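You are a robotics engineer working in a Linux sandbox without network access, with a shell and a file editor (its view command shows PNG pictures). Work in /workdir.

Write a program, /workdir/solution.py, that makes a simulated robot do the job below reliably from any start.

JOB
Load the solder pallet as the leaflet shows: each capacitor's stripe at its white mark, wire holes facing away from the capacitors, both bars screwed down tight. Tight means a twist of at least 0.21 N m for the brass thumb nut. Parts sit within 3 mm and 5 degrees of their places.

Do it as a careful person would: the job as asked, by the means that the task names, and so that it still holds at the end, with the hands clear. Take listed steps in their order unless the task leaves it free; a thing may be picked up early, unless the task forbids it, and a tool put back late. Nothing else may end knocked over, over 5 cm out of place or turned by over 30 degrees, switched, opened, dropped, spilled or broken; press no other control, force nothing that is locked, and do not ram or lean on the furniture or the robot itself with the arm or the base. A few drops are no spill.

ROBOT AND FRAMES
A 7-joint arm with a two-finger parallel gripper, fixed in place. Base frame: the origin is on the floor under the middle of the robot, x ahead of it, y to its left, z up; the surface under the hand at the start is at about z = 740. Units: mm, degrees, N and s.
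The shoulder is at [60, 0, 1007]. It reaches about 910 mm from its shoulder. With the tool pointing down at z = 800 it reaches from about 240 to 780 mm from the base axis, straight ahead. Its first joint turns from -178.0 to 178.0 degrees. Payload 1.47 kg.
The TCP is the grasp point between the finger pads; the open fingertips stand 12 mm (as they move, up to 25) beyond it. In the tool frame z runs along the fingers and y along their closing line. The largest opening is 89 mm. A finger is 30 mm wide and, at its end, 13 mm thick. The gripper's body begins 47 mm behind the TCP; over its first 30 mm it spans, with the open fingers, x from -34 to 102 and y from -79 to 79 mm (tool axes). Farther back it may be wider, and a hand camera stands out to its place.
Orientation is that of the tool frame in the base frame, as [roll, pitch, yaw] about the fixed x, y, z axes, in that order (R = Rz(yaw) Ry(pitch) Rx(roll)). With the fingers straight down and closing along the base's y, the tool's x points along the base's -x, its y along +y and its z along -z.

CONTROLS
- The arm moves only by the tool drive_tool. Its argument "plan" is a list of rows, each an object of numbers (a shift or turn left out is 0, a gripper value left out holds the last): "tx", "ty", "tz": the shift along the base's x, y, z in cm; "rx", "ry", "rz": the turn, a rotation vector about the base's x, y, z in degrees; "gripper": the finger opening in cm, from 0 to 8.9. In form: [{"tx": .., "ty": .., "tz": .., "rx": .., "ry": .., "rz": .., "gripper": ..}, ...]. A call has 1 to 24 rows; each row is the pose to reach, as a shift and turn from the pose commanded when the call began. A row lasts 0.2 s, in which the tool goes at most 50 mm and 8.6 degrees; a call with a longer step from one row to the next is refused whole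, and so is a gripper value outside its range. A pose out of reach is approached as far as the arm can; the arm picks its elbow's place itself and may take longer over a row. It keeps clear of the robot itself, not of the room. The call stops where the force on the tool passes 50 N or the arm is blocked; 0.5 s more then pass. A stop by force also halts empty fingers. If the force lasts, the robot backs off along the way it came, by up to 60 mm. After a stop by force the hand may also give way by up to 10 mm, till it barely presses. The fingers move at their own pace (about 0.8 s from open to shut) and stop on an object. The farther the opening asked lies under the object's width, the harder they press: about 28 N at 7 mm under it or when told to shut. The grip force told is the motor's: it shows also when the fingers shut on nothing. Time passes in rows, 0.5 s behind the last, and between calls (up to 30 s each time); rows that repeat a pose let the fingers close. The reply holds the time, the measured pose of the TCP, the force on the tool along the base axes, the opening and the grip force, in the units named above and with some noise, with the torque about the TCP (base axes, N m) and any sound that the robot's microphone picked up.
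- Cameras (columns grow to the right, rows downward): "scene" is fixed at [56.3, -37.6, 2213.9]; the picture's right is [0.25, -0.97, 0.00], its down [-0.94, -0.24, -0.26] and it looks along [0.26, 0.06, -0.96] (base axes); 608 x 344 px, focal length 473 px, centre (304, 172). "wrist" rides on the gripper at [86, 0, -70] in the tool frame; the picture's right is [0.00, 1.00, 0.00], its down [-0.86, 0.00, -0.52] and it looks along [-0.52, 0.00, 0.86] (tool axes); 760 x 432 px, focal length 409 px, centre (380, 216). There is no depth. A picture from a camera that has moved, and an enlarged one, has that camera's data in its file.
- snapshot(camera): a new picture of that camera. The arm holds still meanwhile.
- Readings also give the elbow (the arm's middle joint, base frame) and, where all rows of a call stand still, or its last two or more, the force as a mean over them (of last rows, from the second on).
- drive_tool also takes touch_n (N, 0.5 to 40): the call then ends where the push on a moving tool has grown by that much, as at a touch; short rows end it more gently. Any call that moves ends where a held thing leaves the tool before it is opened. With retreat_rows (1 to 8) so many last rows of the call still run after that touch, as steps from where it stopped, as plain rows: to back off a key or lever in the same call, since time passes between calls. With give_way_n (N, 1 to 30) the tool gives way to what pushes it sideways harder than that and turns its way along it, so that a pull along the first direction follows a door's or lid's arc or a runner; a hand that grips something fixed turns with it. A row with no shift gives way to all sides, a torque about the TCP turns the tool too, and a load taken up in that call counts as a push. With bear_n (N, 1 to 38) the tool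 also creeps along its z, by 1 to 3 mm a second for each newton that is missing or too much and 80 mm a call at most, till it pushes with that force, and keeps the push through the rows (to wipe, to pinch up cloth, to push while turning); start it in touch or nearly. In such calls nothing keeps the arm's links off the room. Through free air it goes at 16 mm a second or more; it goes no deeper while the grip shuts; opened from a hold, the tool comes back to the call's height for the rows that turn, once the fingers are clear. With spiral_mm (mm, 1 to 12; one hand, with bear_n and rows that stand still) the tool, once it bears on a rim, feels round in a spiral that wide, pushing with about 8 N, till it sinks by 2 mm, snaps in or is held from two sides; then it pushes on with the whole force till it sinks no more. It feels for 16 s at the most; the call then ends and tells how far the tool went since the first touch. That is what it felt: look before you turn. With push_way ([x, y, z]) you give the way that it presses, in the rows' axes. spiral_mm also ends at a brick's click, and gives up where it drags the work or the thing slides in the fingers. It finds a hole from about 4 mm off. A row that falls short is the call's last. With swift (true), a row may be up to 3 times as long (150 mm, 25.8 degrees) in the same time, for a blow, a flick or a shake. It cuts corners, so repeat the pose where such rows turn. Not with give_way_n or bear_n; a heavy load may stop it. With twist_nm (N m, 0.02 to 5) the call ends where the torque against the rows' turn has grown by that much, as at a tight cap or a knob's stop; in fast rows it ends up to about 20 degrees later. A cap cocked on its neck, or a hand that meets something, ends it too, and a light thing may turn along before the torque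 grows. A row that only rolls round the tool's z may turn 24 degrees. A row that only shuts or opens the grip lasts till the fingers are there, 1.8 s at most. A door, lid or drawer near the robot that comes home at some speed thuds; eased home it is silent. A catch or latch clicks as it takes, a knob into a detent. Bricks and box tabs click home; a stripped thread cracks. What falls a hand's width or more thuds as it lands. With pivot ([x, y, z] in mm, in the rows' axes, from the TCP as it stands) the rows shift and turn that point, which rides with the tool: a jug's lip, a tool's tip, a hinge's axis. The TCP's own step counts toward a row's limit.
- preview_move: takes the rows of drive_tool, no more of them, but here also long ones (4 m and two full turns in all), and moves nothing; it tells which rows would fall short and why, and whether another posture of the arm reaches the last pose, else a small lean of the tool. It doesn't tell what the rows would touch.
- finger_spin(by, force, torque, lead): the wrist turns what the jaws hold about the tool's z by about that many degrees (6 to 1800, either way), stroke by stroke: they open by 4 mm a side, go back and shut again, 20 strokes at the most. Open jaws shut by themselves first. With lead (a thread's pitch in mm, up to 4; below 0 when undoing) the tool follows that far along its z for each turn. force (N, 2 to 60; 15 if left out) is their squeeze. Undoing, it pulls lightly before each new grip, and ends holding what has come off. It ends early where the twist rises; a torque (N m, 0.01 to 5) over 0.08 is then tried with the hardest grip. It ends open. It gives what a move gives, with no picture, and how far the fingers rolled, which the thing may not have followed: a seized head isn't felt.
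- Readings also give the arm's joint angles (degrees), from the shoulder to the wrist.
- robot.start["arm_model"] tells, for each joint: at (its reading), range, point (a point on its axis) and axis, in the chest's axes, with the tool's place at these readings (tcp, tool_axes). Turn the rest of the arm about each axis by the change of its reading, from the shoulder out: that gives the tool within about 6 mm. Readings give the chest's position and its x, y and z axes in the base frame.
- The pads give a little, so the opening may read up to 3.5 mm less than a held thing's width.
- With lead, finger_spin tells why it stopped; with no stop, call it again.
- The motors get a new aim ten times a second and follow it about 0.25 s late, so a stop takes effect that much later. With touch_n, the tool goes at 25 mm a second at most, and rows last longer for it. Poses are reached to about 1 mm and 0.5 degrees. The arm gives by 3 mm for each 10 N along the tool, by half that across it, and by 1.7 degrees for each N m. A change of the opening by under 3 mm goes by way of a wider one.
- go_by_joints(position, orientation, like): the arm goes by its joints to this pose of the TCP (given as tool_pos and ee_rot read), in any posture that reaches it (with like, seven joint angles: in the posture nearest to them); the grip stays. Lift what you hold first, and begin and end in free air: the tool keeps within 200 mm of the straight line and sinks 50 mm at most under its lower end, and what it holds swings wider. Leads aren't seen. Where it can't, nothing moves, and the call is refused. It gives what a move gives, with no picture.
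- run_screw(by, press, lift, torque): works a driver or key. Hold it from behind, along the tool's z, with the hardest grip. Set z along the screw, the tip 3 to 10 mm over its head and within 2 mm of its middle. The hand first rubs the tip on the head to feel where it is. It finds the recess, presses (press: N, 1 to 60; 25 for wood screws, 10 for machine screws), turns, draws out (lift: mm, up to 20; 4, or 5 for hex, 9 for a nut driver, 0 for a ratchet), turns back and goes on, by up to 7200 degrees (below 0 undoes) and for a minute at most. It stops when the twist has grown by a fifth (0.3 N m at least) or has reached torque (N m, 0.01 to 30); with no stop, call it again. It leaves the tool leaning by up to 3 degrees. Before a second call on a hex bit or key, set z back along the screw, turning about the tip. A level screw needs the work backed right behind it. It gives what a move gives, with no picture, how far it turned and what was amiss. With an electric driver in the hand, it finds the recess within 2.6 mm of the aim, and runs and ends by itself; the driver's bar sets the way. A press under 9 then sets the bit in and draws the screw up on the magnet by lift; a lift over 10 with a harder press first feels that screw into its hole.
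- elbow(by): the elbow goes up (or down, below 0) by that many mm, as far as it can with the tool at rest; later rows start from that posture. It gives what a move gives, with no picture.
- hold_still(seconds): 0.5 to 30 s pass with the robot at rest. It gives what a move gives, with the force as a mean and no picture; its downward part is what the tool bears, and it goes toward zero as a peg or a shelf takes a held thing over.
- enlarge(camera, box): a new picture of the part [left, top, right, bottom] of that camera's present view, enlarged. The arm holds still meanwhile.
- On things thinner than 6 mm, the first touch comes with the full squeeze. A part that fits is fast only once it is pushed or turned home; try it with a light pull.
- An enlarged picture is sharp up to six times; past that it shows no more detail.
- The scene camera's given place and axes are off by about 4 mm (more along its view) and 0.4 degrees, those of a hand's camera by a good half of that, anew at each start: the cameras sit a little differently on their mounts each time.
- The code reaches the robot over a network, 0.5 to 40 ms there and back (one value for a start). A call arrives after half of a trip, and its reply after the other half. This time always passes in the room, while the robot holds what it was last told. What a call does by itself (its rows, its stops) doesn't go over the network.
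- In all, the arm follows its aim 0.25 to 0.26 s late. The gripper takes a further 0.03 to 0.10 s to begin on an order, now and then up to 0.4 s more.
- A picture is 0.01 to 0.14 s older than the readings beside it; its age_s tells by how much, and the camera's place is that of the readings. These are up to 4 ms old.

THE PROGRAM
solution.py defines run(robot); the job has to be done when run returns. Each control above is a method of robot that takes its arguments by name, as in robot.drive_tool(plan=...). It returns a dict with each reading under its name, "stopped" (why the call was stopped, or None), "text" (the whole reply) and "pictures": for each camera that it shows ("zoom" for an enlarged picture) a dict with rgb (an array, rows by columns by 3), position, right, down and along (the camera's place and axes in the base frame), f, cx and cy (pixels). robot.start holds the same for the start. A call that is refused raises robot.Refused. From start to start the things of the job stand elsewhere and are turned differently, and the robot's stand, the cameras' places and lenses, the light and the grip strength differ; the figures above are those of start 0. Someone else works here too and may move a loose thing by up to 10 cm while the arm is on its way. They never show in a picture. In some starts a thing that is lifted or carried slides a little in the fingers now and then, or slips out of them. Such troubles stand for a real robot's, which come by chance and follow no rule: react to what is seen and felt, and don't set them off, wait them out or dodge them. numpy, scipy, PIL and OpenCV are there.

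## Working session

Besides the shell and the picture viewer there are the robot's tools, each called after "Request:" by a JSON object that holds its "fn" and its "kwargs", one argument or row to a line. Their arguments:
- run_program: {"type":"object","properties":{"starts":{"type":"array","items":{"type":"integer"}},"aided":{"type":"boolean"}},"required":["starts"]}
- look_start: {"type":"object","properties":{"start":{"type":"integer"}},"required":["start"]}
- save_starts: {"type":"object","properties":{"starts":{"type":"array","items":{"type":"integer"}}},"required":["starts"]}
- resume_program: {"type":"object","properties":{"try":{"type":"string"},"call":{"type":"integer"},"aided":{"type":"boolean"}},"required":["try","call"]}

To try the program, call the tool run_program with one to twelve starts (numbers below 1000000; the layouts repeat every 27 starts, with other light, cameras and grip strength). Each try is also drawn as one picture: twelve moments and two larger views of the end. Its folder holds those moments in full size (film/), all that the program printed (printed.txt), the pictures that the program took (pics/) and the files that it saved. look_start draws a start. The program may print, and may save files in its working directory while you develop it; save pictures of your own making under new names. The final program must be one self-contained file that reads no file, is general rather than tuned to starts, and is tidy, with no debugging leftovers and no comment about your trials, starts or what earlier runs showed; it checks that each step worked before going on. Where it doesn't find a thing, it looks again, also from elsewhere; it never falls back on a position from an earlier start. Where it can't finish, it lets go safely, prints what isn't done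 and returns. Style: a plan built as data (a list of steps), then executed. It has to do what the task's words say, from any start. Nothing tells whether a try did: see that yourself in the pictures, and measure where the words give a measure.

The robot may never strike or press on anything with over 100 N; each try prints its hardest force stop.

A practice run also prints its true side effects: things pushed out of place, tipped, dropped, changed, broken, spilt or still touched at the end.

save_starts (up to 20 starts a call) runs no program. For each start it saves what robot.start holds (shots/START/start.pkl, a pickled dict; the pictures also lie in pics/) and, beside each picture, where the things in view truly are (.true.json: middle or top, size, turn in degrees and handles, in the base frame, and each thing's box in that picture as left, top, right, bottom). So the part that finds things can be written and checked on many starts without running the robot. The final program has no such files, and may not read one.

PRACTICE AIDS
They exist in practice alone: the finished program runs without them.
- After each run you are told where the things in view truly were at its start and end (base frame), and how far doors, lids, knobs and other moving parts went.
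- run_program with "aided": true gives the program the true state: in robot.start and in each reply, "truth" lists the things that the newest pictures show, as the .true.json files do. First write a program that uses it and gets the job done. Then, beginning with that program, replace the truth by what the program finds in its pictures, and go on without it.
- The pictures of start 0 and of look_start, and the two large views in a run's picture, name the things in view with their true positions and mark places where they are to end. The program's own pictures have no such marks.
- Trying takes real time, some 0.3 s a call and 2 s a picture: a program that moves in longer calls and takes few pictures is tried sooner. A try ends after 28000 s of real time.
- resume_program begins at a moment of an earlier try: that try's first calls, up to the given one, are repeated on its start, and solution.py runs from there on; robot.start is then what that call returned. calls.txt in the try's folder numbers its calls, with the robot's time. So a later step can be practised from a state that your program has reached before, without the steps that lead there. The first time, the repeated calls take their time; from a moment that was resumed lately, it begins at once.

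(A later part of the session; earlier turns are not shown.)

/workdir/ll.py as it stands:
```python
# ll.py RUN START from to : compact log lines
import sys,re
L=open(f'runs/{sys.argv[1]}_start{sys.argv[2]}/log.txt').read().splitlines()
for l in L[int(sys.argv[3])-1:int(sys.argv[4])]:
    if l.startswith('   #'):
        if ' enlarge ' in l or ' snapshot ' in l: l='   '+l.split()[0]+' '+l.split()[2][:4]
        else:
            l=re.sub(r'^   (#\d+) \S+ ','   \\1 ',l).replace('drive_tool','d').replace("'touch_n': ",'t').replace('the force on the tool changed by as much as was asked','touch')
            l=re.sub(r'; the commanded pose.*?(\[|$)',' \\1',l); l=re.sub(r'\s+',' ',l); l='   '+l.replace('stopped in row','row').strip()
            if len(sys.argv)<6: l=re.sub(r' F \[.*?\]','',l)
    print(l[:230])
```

View /workdir/view/a.png

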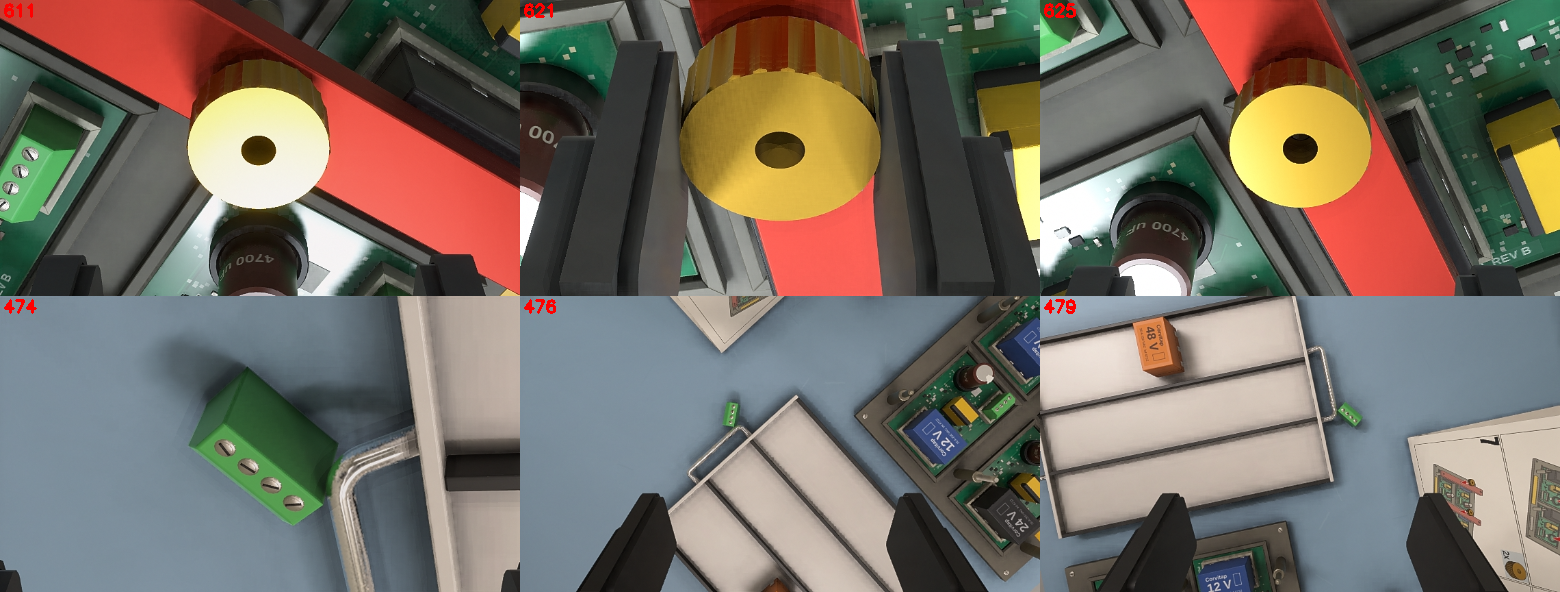

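```bash
cd /workdir && for a in "55 64 73" "55 156 166" "58 167 177" "78 140 150" "78 213 222" "76 203 212" "76 940 952" "78 780 790"; do echo "== $a"; python ll.py 019 $a F | grep -v preview | sed -E 's/ q \[[^]]*\]//' | cut -c1-150; done
```

```text
== 55 64 73
   #28 enla
  examine board 0.87 (423.1 -289.1 740.0 | -97.2 lean 0.0) free 0.01 (423.0 -289.3 739.7 | -97.2 lean 0.1)
  sits the far left pocket [-160.78 -327.7   -11.  ] [ 0.   -0.   -7.27]
  move 0.00 26.20 (422.7 -292.1 776.1 | 82.8 lean 0.0) -> (583.8 35.6 787.1 | 90.0 lean 0.0)
   #29 d 8 (422.8 -291.4 794.5 | 82.7 lean 0.1) gap 33.80 F [-0.1, -0.2, -0.3]
   #30 d 3 (423.2 -292.2 794.5 | 82.7 lean 0.1) gap 33.80 F [0.3, 0.3, 0.3]
   #31 d 5 {t6} (423.5 -292.7 775.6 | 82.7 lean 0.1) gap 33.80 F [-0.3, 0.4, -0.4]
   #32 d 2 (423.5 -292.7 775.6 | 82.7 lean 0.1) gap 18.20 F [0.4, 0.6, 0.3]
   #33 d 2 (423.5 -292.7 775.6 | 82.7 lean 0.1) gap 33.90 F [-0.3, 0.6, 0.2]
TROUBLE the fingers did not shut on the board
== 55 156 166
   #90 d 18 (788.5 -338.3 827.2 | -5.7 lean 40.1) gap 60.10 F [-0.4, 0.2, -0.4]
   #91 enla
  examine board 0.88 (848.3 -340.2 740.0 | -95.4 lean 0.0) free 0.01 (848.4 -340.2 739.7 | -95.5 lean 0.1)
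  sits the near left pocket [ 376.75 -378.74  -11.  ] [-0.    0.   -5.49]
  move 15.97 18 (826.4 -341.2 771.1 | -5.4 lean 40.0) -> (417.3 -306.6 771.1 | -150.0 lean 40.0)
   #94 d 8 (827.6 -343.0 798.7 | -5.3 lean 40.0) gap 26.60 F [1.1, -0.1, -0.8]
   #95 d 3 (826.0 -341.0 798.9 | -5.3 lean 40.0) gap 26.60 F [0.1, 0.6, -0.3]
   #96 d 7 {t6} (825.7 -341.0 776.0 | -5.1 lean 40.2) gap 25.50 F [-1.4, -0.8, 2.9]
TROUBLE something is in the fingers' way at the board
== 58 167 177
   #103 d 20 (662.9 -484.6 826.3 | 3.5 lean 39.6) gap 60.00 F [0.2, -0.4, -0.9]
   #104 enla
  examine board 0.85 (720.0 -482.5 740.0 | 93.7 lean 0.0) free 0.02 (720.0 -482.5 739.6 | 93.7 lean 0.3)
  sits the near right pocket [ 248.78 -383.16  -11.  ] [   0.     -0.   -176.29]
  move 11.49 18 (704.8 -480.4 770.8 | 3.7 lean 40.0) -> (433.0 -425.0 770.8 | -90.0 lean 40.0)
   #107 d 8 (705.4 -480.2 799.5 | 3.5 lean 40.1) gap 26.00 F [-0.2, 0.3, -0.1]
   #108 d 7 {t6} (706.1 -480.0 776.8 | 3.5 lean 40.2) gap 25.50 F [-0.6, 0.6, 1.0] row 7: touch
TROUBLE something is in the fingers' way at the board
== 78 140 150
   #85 d 17 (762.5 -289.1 826.2 | 34.4 lean 40.1) gap 60.00 F [0.4, -0.1, -0.1]
   #86 enla
  examine board 0.81 (807.1 -259.8 740.0 | 124.6 lean 0.0) free 0.00 (807.1 -259.8 739.9 | 124.6 lean 0.2)
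  sits the near left pocket [ 385.85 -398.87  -11.  ] [   0.     0.  -145.4]
  move 11.75 18 (793.1 -265.9 770.8 | 34.6 lean 40.0) -> (393.0 -245.0 770.8 | -90.0 lean 40.0)
   #89 d 8 (793.0 -264.7 798.9 | 34.8 lean 39.8) gap 25.90 F [0.4, -0.6, 0.1]
   #90 d 3 (792.5 -265.5 798.8 | 34.8 lean 39.8) gap 25.90 F [0.2, 0.3, -0.7]
   #91 d 7 {t6} (793.2 -265.4 776.4 | 34.8 lean 40.1) gap 25.40 F [0.4, 0.3, 0.8] row 7: touch
TROUBLE something is in the fingers' way at the board
== 78 213 222
  move 11.80 18 (793.6 -265.8 770.8 | -145.3 lean 40.0) -> (423.0 -435.0 770.8 | 90.0 lean 40.0)
   #137 d 2 (762.4 -289.1 825.5 | -145.4 lean 39.9) gap 60.10 F [-0.5, -0.9, 0.0]
   #138 d 8 (792.3 -265.3 801.7 | -145.7 lean 40.3) gap 26.10 F [-0.8, -0.5, 0.3]
   #139 d 3 (792.3 -265.3 798.8 | -145.7 lean 40.3) gap 26.10 F [-0.6, -0.4, 0.3]
   #140 d 3 (794.0 -266.2 798.2 | -145.7 lean 40.3) gap 26.10 F [-0.6, 0.3, 0.1]
   #141 d 3 (793.8 -266.2 799.2 | -145.7 lean 40.3) gap 26.10 F [-0.3, 0.7, 0.4]
   #142 d 8 {t6} (794.7 -265.6 775.8 | -145.5 lean 40.6) gap 25.70 F [0.0, 1.0, 3.6]
TROUBLE something is in the fingers' way at the board
== 76 203 212
   #122 d 8 (486.6 -560.8 794.9 | -7.4 lean 0.4) gap 33.60 F [-0.3, -0.1, 0.2]
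   #123 d 3 (488.9 -561.4 795.9 | -7.4 lean 0.4) gap 33.60 F [-0.4, 0.2, 0.3]
   #124 d 3 (487.6 -561.5 794.7 | -7.4 lean 0.4) gap 33.60 F [-0.1, -0.7, 0.6]
   #125 d 3 (489.2 -561.4 794.0 | -7.4 lean 0.4) gap 33.60 F [0.4, 0.3, -0.3]
   #126 d 3 (489.0 -561.5 795.0 | -7.4 lean 0.4) gap 33.60 F [-0.4, -0.5, 0.0]
   #127 d 3 (488.9 -561.4 794.9 | -7.4 lean 0.4) gap 33.60 F [-0.2, 0.4, 0.4]
   #128 d 5 {t6} (489.4 -561.4 775.9 | -7.4 lean 0.4) gap 33.60 F [0.2, -0.4, 0.1]
   #129 d 2 (489.2 -561.0 775.8 | -7.4 lean 0.3) gap 17.90 F [-0.2, 0.2, 0.4]
   #130 d 2 (489.2 -561.0 775.8 | -7.4 lean 0.3) gap 33.50 F [-0.3, -0.7, 0.6]
TROUBLE the fingers did not shut on the board
== 76 940 952
  move 6.20 14 (694.7 316.9 792.3 | 60.9 lean 0.0) -> (446.5 -138.2 792.9 | -89.8 lean 0.0)
   #633 d 15 (691.7 320.4 851.0 | 60.7 lean 0.4) gap 60.20 F [0.2, 0.2, -0.1]
   #634 enla
  examine terminal block 0.70 (695.0 317.1 752.0 | 62.3 lean 0.0) free 0.02 (694.6 317.3 752.9 | 61.7 lean 1.9)
  sits the near right board [248.53 455.29  -0.6 ] [ -0.     0.   152.07]
  move 6.10 14 (695.0 317.1 792.3 | 62.3 lean 0.0) -> (446.5 -138.2 792.9 | -89.8 lean 0.0)
   #636 d 8 (695.1 317.3 800.6 | 62.2 lean 0.2) gap 22.00 F [0.2, 0.6, -0.5]
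   #637 d 3 {t6} (697.6 315.3 792.7 | 62.2 lean 0.2) gap 22.00 F [-0.1, 0.4, 0.6]
   #638 d 2 (697.2 315.1 794.6 | 62.2 lean 0.2) gap 10.10 F [-0.3, -0.8, 2.9]
   #639 d 2 (697.1 315.5 792.7 | 62.2 lean 0.2) gap 22.20 F [0.3, -0.4, 0.5]
TROUBLE the fingers did not shut on the terminal block
== 78 780 790
  sits the near left board [-58.44 162.23 -12.6 ] [ -0.    -0.   132.59]
  move 12.64 14 (330.7 255.1 773.3 | 42.7 lean 0.0) -> (410.0 -450.0 773.3 | 0.0 lean 0.0)
   #529 elbow 0 {'by': 300} (330.7 251.7 834.0 | 43.3 lean 0.0) gap 60.50 F [0.9, 0.8, -0.1]
   #530 d 8 (327.6 257.6 789.4 | 42.8 lean 0.0) gap 22.50 F [0.0, 0.5, -0.1]
   #531 d 3 (332.1 254.3 789.3 | 42.8 lean 0.0) gap 22.50 F [0.3, 0.2, -0.3]
   #532 d 3 (331.5 255.6 789.2 | 42.8 lean 0.0) gap 22.50 F [-0.4, -0.7, -0.2]
   #533 d 3 (331.5 255.5 789.2 | 42.8 lean 0.0) gap 22.50 F [-0.3, 0.0, 0.0]
   #534 d 3 (330.6 255.9 788.3 | 42.8 lean 0.0) gap 22.50 F [-1.1, -0.4, 0.2]
   #535 d 3 (331.0 254.7 789.2 | 42.8 lean 0.0) gap 22.50 F [-0.8, 0.6, 0.9]
   #536 d 4 {t6} (331.2 254.6 784.3 | 42.8 lean 0.1) gap 22.50 F [-0.6, -0.3, -0.6] row 3: touch
TROUBLE something is in the fingers' way at the terminal block
```

```bash
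cd /workdir; wc -l src/*.py; ls runs | tail -30
```

```text
   95 src/00_head.py
   16 src/05_debug.py
  111 src/10_shapes.py
  169 src/15_models.py
   28 src/17_colour.py
  264 src/20_vision.py
  267 src/25_scene.py
  173 src/30_arm.py
   54 src/32_eye.py
  149 src/35_grasp.py
   78 src/40_pilot.py
  145 src/42_scout.py
  164 src/44_hand.py
  175 src/46_work.py
   50 src/50_plan.py
 1938 total
009_start40
009_start48
009_start6
009_start7
010_start0
011_start0
012_start0
013_start0
014_start0
015_start0
016_start0
017_start0
018_start28
018_start30
018_start42
018_start44
018_start49
018_start51
019_start55
019_start56
019_start57
019_start58
019_start60
019_start61
019_start69
019_start71
019_start73
019_start74
019_start76
019_start78
```

```bash
cd /workdir; cat src/00_head.py src/05_debug.py src/10_shapes.py src/15_models.py src/17_colour.py
```

```text
"""Loads the solder pallet: boards, relays, capacitors, terminal blocks, bars and thumb nuts.

Every thing is found by matching a model of its edges and colours with pictures of the wrist
camera. Poses are 4 x 4 matrices in the base frame; lengths are in mm and angles in degrees.
"""
from collections import namedtuple
from contextlib import suppress
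from itertools import product

import cv2
import numpy as np
from scipy.ndimage import gaussian_filter1d
from scipy.optimize import least_squares
from scipy.spatial import ConvexHull
from scipy.spatial.transform import Rotation

TABLE_Z = 740.0
SHOULDER = np.array([60.0, 0.0, 1007.0])
UP = np.array([0.0, 0.0, 1.0])


class Trouble(Exception):
    """A step did not work out; the message tells what was seen or felt."""


# ---------------------------------------------------------------- poses

def shift(x=0.0, y=0.0, z=0.0):
    pose = np.eye(4)
    pose[:3, 3] = x, y, z
    return pose


def spin(vector):
    """The pose that turns by a rotation vector."""
    pose = np.eye(4)
    pose[:3, :3] = Rotation.from_rotvec(vector, degrees=True).as_matrix()
    return pose


def turn(axis, angle):
    return spin(np.eye(3)["xyz".index(axis)] * angle)


def inverse(pose):
    return np.linalg.inv(pose)


def carry(pose, points):
    return np.asarray(points, float) @ pose[:3, :3].T + pose[:3, 3]


def turn_between(a, b):
    """The rotation vector, in base axes, that takes pose a to pose b."""
    return Rotation.from_matrix(b[:3, :3] @ a[:3, :3].T).as_rotvec(degrees=True)


def turned_about(pose, point, vector):
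    return shift(*point) @ spin(vector) @ shift(*-np.asarray(point)) @ pose


def norm(vector):
    return float(np.linalg.norm(vector))


def unit(vectors):
    return vectors / (np.linalg.norm(vectors, axis=-1, keepdims=True) + 1e-12)


def dot(a, b):
    return (a * b).sum(-1, keepdims=True)


def angle_about(axis, a, b):
    """The angle from a to b round an axis."""
    return np.degrees(np.arctan2(dot(np.cross(a, b), axis), dot(a, b)))


def wrap(angle):
    return (angle + 180.0) % 360.0 - 180.0


def bearing(vector):
    return float(np.degrees(np.arctan2(vector[1], vector[0])))


def lean_of(pose):
    """The angle between the pose's z axis and the vertical."""
    return float(np.degrees(np.arccos(np.clip(pose[2, 2], -1, 1))))


def fingertip(gap):
    """How far the fingertips stand beyond the TCP; they swing on 55 mm links."""
    return np.sqrt(55.0 ** 2 - ((gap - 18.0) / 2) ** 2) - 29.7



import time as _time, pickle as _pickle  # debug
_log = open("log.txt", "w") if __name__ != "__offline__" else None  # debug
def log(*words):  # debug
    text = " ".join(np.array2string(np.round(w, 2), suppress_small=True, max_line_width=200) if isinstance(w, np.ndarray) else f"{w:.2f}" if isinstance(w, float) else str(w) for w in words)  # debug
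    print(text, file=_log, flush=True)  # debug
def brief(pose):  # debug
    return "(%.1f %.1f %.1f | %.1f lean %.1f)" % (*pose[:3, 3], bearing(pose[:3, 0]), min(lean_of(pose), 180 - lean_of(pose)) if abs(lean_of(pose) - 90) > 25 and pose[2, 2] < 0 else lean_of(pose))  # debug
_calls = [0]  # debug
def debug_call(arm, control, arguments, reply):  # debug
    _calls[0] += 1  # debug
    extra = {k: v for k, v in arguments.items() if k not in ("plan", "box", "camera")}  # debug
    text = reply.get("text", "")  # debug
    sound = [line for line in text.splitlines() if "sound" in line or "hear" in line]  # debug
    log("   #%d" % _calls[0], reply.get("clock"), control, len(arguments.get("plan", [])), extra or "", brief(arm.tool), "gap", arm.gap, "F", reply.get("force"), "q", np.round(reply.get("joint angles", [0])).astype(int), reply.get("stopped") or "", sound or "", text.replace("\n", "; ") if control in ("finger_spin", "go_by_joints", "preview_move") or "spiral_mm" in arguments else "")  # debug

# ---------------------------------------------------------------- models of the things

def corners(x, y, length, width, z):
    return np.array([[x + i * length / 2, y + j * width / 2, z]
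                     for i, j in ((-1, -1), (1, -1), (1, 1), (-1, 1))])


def circle(x, y, radius, z, count):
    angles = np.arange(count) * 2 * np.pi / count
    return np.stack([x + radius * np.cos(angles), y + radius * np.sin(angles), np.full(count, z)], 1)


def patch(x, y, length, width, z, columns, rows):
    u, v = np.meshgrid(np.linspace(-0.5, 0.5, columns) * length, np.linspace(-0.5, 0.5, rows) * width)
    return np.stack([x + u.ravel(), y + v.ravel(), np.full(u.size, z)], 1)


class Shape:
    """A thing's edges, coloured spots and convex solids, in its own frame (origin under its middle).

    Edge points lie step apart. Up to the height of its deck it is a floor that other things may lie on.
    """

    def __init__(self, step, deck=0.0):
        self.step, self.deck = step, deck
        self.points, self.tangents = np.zeros((0, 3)), np.zeros((0, 3))
        self.spots, self.colours = np.zeros((0, 3)), np.zeros(0, str)
        self.tubes, self.solids, self.vertices = [], [], np.zeros((0, 3))
        self.planes = np.zeros((0, 14, 4))

    @property
    def middle(self):
        return (self.points.min(0) + self.points.max(0)) / 2

    def line(self, a, b):
        a, b = np.asarray(a, float), np.asarray(b, float)
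        count = int(norm(b - a) / self.step + 0.37) + 1
        self.points = np.vstack([self.points, a + np.outer((np.arange(count) + 0.5) / count, b - a)])
        self.tangents = np.vstack([self.tangents, np.tile(unit(b - a), (count, 1))])

    def outline(self, points):
        for a, b in zip(points, np.roll(points, -1, 0)):
            self.line(a, b)

    def ring(self, x, y, radius, z):
        points = circle(x, y, radius, z, max(10, int(2 * np.pi * radius / self.step)))
        self.points = np.vstack([self.points, points])
        self.tangents = np.vstack([self.tangents, unit(np.cross(UP, points - [x, y, z]))])

    def paint(self, colour, points):
        self.spots = np.vstack([self.spots, points])
        self.colours = np.concatenate([self.colours, [colour] * len(points)])

    def solid(self, near, far):
        """A prism between two like outlines: it hides what is behind it and is in the hand's way."""
        vertices = np.vstack([near, far])
        planes = np.unique(ConvexHull(vertices).equations.round(4), axis=0)
        self.planes = np.vstack([self.planes, [np.resize(planes, (14, 4))]])
        self.vertices = np.vstack([self.vertices, vertices])
        self.solids.append(vertices)

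    def prism(self, near, far):
        self.solid(near, far)
        self.outline(near)
        self.outline(far)
        for a, b in zip(near, far):
            self.line(a, b)

    def box(self, x, y, length, width, low, high, edges=True):
        (self.prism if edges else self.solid)(corners(x, y, length, width, low), corners(x, y, length, width, high))

    def tube(self, x, y, radius, low, high):
        self.tubes.append((x, y, radius, low, high))
        self.solid(circle(x, y, radius, low, 12), circle(x, y, radius, high, 12))

    def fence(self, x, y, length, width, wall, low, high, bevel):
        """A low wall round a rectangular seat of the given inner size."""
        self.outline(corners(x, y, length + 2 * wall, width + 2 * wall, high))
        self.outline(corners(x, y, length + 2 * wall, width + 2 * wall, low))
        self.outline(corners(x, y, length, width, high - bevel))
        self.outline(corners(x, y, length, width, low))
        for side in (-1, 1):
            self.box(x + side * (length + wall) / 2, y, wall, width + 2 * wall, low, high - bevel, False)
            self.box(x, y + side * (width + wall) / 2, length + 2 * wall, wall, low, high - bevel, False)

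    def edges_from(self, eye):
        """Edge points and their tangents, with the contours of round bodies as the eye sees them."""
        points, tangents = [self.points], [self.tangents]
        for x, y, radius, low, high in self.tubes:
            towards = eye[:2] - [x, y]
            if norm(towards) > 1.5 * radius:
                count = int((high - low) / self.step + 0.37) + 1
                heights = low + (high - low) * (np.arange(count) + 0.5) / count
                for side in (-1, 1):
                    angle = np.radians(bearing(towards)) + side * np.arccos(radius / norm(towards))
                    points.append([x + radius * np.cos(angle), y + radius * np.sin(angle), 0] + np.outer(heights, UP))
                    tangents.append(np.tile(UP, (count, 1)))
        return np.vstack(points), np.vstack(tangents)

    def hides(self, points, eye, margin=-0.3):
        """Which lines of sight, from points to the eye (own frame), pass through a solid."""
        normals = self.planes[..., :3].reshape(-1, 3).T
        offsets = self.planes[..., 3].ravel() - margin
        start = (points @ normals + offsets).reshape(len(points), len(self.planes), 14)
        rise = (eye @ normals + offsets).reshape(-1, 14) - start
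        crossing = -start / np.where(abs(rise) < 1e-9, 1e-9, rise)
        entry = np.where(rise < 0, crossing, 0).max(2).clip(0)
        leaving = np.where(rise >= 0, crossing, 1).min(2).clip(None, 1)
        return (entry < leaving).any(1)



PLATE, BOARD, POST, BAR, STUD = 11.0, 1.6, 43.0, 12.0, 67.2
POCKETS = [(-68.9, 55.9), (68.9, 55.9), (-68.9, -55.9), (68.9, -55.9)]
RELAY_SEAT, CAPACITOR_SEAT, TERMINAL_SEAT = (-38, 0), (39, 18), (39, -25)
POST_ROWS, PIN_SPACING = (-106.8, 30.9), 112.8
STRIPE_WIDTH = 49  # degrees


def pallet_shape():
    """Seen from the robot, x runs to the right and y away; the yellow strip is at the near edge."""
    shape = Shape(5, 20)
    shape.box(0, 0, 298.8, 254.2, 0, PLATE, False)
    shape.outline(corners(0, 0, 298.8, 254.2, PLATE))
    for x, y in POCKETS:
        shape.fence(x, y, 120.8, 80.9, 5.1, PLATE, PLATE + 3.7, 0.9)
        shape.paint("grey", patch(x, y, 90, 56, PLATE, 3, 3))
    shape.outline(corners(-37.5, -117.9, 105.3, 16.3, PLATE))
    shape.paint("yellow", patch(-37.5, -117.9, 96, 7, PLATE, 12, 2))
    shape.outline(corners(89.9, -117.9, 55.4, 14.7, PLATE))
    shape.step = 2.5
    for x in POST_ROWS:
        for y in (-PIN_SPACING, 0, PIN_SPACING):
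            shape.tube(x, y, 5.8, PLATE, POST - 0.3)
            shape.tube(x, y, 2.85, POST, 58 if y else STUD - 1)
            shape.ring(x, y, 5.8, PLATE)
            shape.ring(x, y, 5.9, POST - 0.3)
        shape.ring(x, 0, 2, STUD)
    return shape


def tray_shape():
    shape = Shape(8, 30)
    shape.box(0, 0, 219, 307, 0, 12)
    for x in (108, 38, -30, -108):
        shape.box(x, 0, 3.5, 299, 12, 18)
        shape.paint("dark", patch(x, 0, 0, 280, 18, 1, 8))
    for side in (-1, 1):
        shape.box(0, side * 151.4, 219, 4.3, 12, 20)
        shape.box(0, side * 165, 86, 22, 16, 25, False)
    for x in (73, 4, -69):
        shape.paint("pale", patch(x, 0, 40, 260, 12, 2, 6))
    return shape


def leaflet_shape():
    """The sheet stands on its lower edge and leans back."""
    shape = Shape(8)
    back = turn("x", 60)
    face = carry(back, corners(0, 148.5, 420, 297, 0))
    shape.solid(face, face * [1, 1, 0] + [0, 6, -1])
    shape.line(face[0], face[1])
    for foot, top in ((face[0], face[3]), (face[1], face[2])):
        shape.line(foot, (2 * foot + top) / 3)
    shape.outline(carry(back, corners(136, 45.5, 80, 69, 0)))
    shape.paint("dark", carry(back, np.vstack([patch(136, 45, 64, 56, 0, 5, 4), patch(5, 45, 50, 30, 0, 4, 3)])))
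    for x in (-190, -76, 80, 190):
        shape.paint("pale", carry(back, patch(x, 42, 0, 52, 0, 1, 6)))
    return shape


def board_shape():
    shape = Shape(2.5, 10)
    shape.box(0, 0, 120, 80, 0, BOARD)
    shape.fence(*RELAY_SEAT, 32.7, 50.7, 3.3, BOARD, BOARD + 6.9, 1)
    shape.fence(*TERMINAL_SEAT, 26.6, 14.6, 3.3, BOARD, BOARD + 6, 1)
    shape.ring(*CAPACITOR_SEAT, 14.4, BOARD + 6.6)
    shape.ring(*CAPACITOR_SEAT, 11.35, BOARD + 5.6)
    shape.solid(circle(*CAPACITOR_SEAT, 14.4, BOARD, 12), circle(*CAPACITOR_SEAT, 14.4, BOARD + 5.6, 12))
    shape.box(3, 0, 17.7, 26.3, BOARD, 25.6)
    for side in (-1, 1):
        shape.line([3 + side * 5.6, -13, 25.6], [3 + side * 5.6, 13, 25.6])
        shape.paint("pale", patch(-38 + side * 18.3, 0, 0, 48, BOARD + 6.9, 1, 4))
    shape.outline(corners(39, -0.2, 10.3, 8, BOARD))
    shape.paint("green", np.vstack([patch(0, 35, 108, 0, BOARD, 9, 1), patch(5, -34, 20, 0, BOARD, 3, 1),
                                    patch(-38, 0, 0, 40, BOARD, 1, 3), patch(56, 5, 0, 20, BOARD, 1, 3)]))
    shape.paint("yellow", patch(3, 0, 5, 20, 25.6, 2, 4))
    shape.paint("dark", circle(*CAPACITOR_SEAT, 13, BOARD + 6.6, 6))
    return shape


def relay_shape(colour):
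    shape = Shape(2)
    shape.box(0, 0, 31.6, 49.6, 0, 29.6)
    shape.outline(corners(0, 0, 31.7, 49.7, 8.7))
    shape.paint(colour, np.vstack([patch(0, 0, 27, 44, 29.6, 2, 5), patch(0, 0, 10, 44, 29.6, 2, 2), patch(0, 0, 20, 36, 0, 3, 4),
                                   *[patch(0, 0, 31.6, 36, z, 2, 3) for z in (11, 23)],
                                   *[patch(0, 0, 20, 49.6, z, 2, 2) for z in (11, 23)]]))
    return shape


def capacitor_shape():
    """The stripe is on the side of -y."""
    shape = Shape(1.5)
    shape.tube(0, 0, 10.95, 0, 28.9)
    shape.solid(circle(0, 0, 10, 28, 12), circle(0, 0, 10, 30, 12))
    for radius, z in ((10.85, 0.85), (11, 5.2), (10.95, 28.9), (10, 29.9), (8.5, 30)):
        shape.ring(0, 0, radius, z)
    shape.paint("pale", np.vstack([circle(0, 0, 6, 30, 6), circle(0, 0, 2.5, 30, 3)]))
    shape.paint("grey", circle(0, 0, 6, 0, 8))
    sleeve = np.vstack([circle(0, 0, 11, 8, 12), circle(0, 0, 11, 24, 12), circle(0, 0, 9.8, 29.6, 12)])
    shape.paint("maroon", sleeve[sleeve[:, 1] > -7])
    return shape


def terminal_shape():
    """The wire holes are on the side of -y, under the sloping edge."""
    shape = Shape(1.5)
    profile = [(-6.9, 0), (6.9, 0), (6.9, 19.9), (-2, 19.9), (-6.9, 15)]
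    shape.prism(*(np.column_stack([np.full(5, x), profile]) for x in (-12.9, 12.9)))
    for x in (-9, -3, 3, 9):
        shape.ring(x, 2.65, 2.1, 20.2)
        shape.paint("pale", [[x, 2.65, 20.4]])
        shape.paint("dark", [[x, -7, 8]])
    shape.paint("lime", np.vstack([patch(0, -1.5, 18, 0, 20, 4, 1), patch(0, -4.5, 18, 0, 17.5, 4, 1)]))
    shape.paint("green", np.vstack([patch(0, 0, 18, 7, 0, 4, 2), patch(0, -7, 18, 0, 13, 4, 1),
                                    *[patch(0, 7, 18, 0, z, 4, 1) for z in (8, 15)],
                                    *[patch(0, 0, 26, 6, z, 2, 2) for z in (6, 13)]]))
    return shape


def bar_shape():
    shape = Shape(3)
    shape.box(0, 0, 23.7, 246, 0, 11.7)
    for y in (-PIN_SPACING, 0, PIN_SPACING):
        shape.ring(0, y, 3.7, 11.8)
        shape.ring(0, y, 3.7, -0.1)
    for z in (0, 11.8):
        shape.paint("red", patch(0, 0, 15, 230, z, 2, 12))
    shape.paint("red", patch(0, 0, 24, 230, 6, 2, 8))
    return shape


def nut_shape():
    shape = Shape(1.5)
    shape.tube(0, 0, 13.7, 6.5, 18.3)
    shape.tube(0, 0, 7.7, 0, 6.5)
    for radius, z in ((13.7, 18.3), (3.3, 18.3), (13.7, 6.5), (7.7, 0), (3.3, 0)):
        shape.ring(0, 0, radius, z)
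    shape.paint("yellow", np.vstack([circle(0, 0, 10.5, 18.3, 8), circle(0, 0, 6.5, 18.3, 6),
                                    circle(0, 0, 13.8, 12.5, 8), circle(0, 0, 11, 6.5, 8)]))
    return shape


PALLET, TRAY, LEAFLET = pallet_shape(), tray_shape(), leaflet_shape()

# count: how many there are. colour, blob: the patch (and its radius) that gives one away from afar.
# period: the turn after which it looks the same, 0 if round. rests: how it can lie, upright first.
# grips: (the closing line's bearing in its own frame, or None for its z; the width there); middle: of the grip.
Kind = namedtuple("Kind", "name shape count colour blob period rests grips middle")
UPRIGHT, OVERTURNED = np.eye(4), turn("x", 180)


def relay_kind(colour, count):
    return Kind(f"{colour} relay", relay_shape(colour), count, colour, 16, 180,
                [UPRIGHT, turn("y", 90), turn("x", 90), OVERTURNED], [(0, 32), (90, 50), (None, 30)], (0, 0, 14))


BOARDS = Kind("board", board_shape(), 4, "green", 36, 360, [UPRIGHT], [(90, 26.2), (0, 18)], (3, 0, 13))
BLUE_RELAYS, BLACK_RELAYS, SPARE_RELAYS = relay_kind("blue", 2), relay_kind("black", 2), relay_kind("orange", 1)
CAPACITORS = Kind("capacitor", capacitor_shape(), 4, "maroon", 10, 0, [UPRIGHT, turn("x", 90), OVERTURNED],
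                  [*((angle, 22) for angle in range(0, 180, 15)), (None, 30)], (0, 0, 15))
TERMINALS = Kind("terminal block", terminal_shape(), 4, "lime", 8, 360,
                 [UPRIGHT, turn("x", -90), turn("x", 90), turn("y", 90), turn("y", -90), OVERTURNED],
                 [(0, 26), (90, 14), (None, 20)], (0, 0, 10))
BARS = Kind("bar", bar_shape(), 2, "red", 11, 180, [UPRIGHT, turn("y", 90)], [(0, 24), (None, 12)], (0, 0, 4.5))
NUTS = Kind("thumb nut", nut_shape(), 2, "yellow", 12, 0, [UPRIGHT, OVERTURNED, turn("x", 90)],
            [*((angle, 27.4) for angle in range(0, 180, 15)), (None, 18.3)], (0, 0, 9))
KINDS = [BOARDS, BARS, SPARE_RELAYS, BLUE_RELAYS, NUTS, TERMINALS, BLACK_RELAYS, CAPACITORS]


# ---------------------------------------------------------------- pictures and matching

# Hue, saturation and brightness of each colour, as (none, full, full, none); the pallet's brightness is 1.
ANY = (-999, -998, 998, 999)
COLOURS = {
    "grey": (ANY, (-2, -1, 0.25, 0.35), (0.5, 0.7, 1.4, 1.7)),
    "pale": (ANY, (-2, -1, 0.17, 0.25), (0.9, 1.25, 98, 99)),
    "dark": (ANY, ANY, (-2, -1, 0.7, 1.0)),
    "black": (ANY, (-2, -1, 0.22, 0.35), (-2, -1, 0.75, 1.15)),
    "red": ((-25, -12, 12, 20), (0.3, 0.5, 2, 3), (0.3, 0.5, 98, 99)),
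    "maroon": ((-45, -25, 22, 36), (0.07, 0.17, 0.6, 0.75), (-2, -1, 1.2, 1.7)),
    "orange": ((10, 17, 31, 37), (0.35, 0.5, 2, 3), (0.5, 0.9, 98, 99)),
    "yellow": ((26, 34, 62, 75), (0.3, 0.5, 2, 3), ANY),
    "lime": ((85, 100, 130, 144), (0.12, 0.3, 2, 3), ANY),
    "green": ((85, 100, 160, 180), (0.1, 0.28, 2, 3), ANY),
    "blue": ((206, 214, 240, 260), (0.17, 0.36, 2, 3), ANY),
}


def likeness(rgb, colour, grey):
    """How much each pixel looks like a colour, 0 to 1; grey is the pallet's colour in this light."""
    balanced = (rgb * np.array([1.04, 1.0, 0.88]) / grey).astype(np.float32)
    hsv = cv2.cvtColor(balanced.reshape(1, -1, 3), cv2.COLOR_RGB2HSV).reshape(rgb.shape)
    hsv[..., 0] = (hsv[..., 0] + 60) % 360 - 60
    return np.prod([np.interp(hsv[..., i], bounds, (0, 1, 1, 0)) for i, bounds in enumerate(COLOURS[colour])],
                   axis=0, dtype=np.float32)
```

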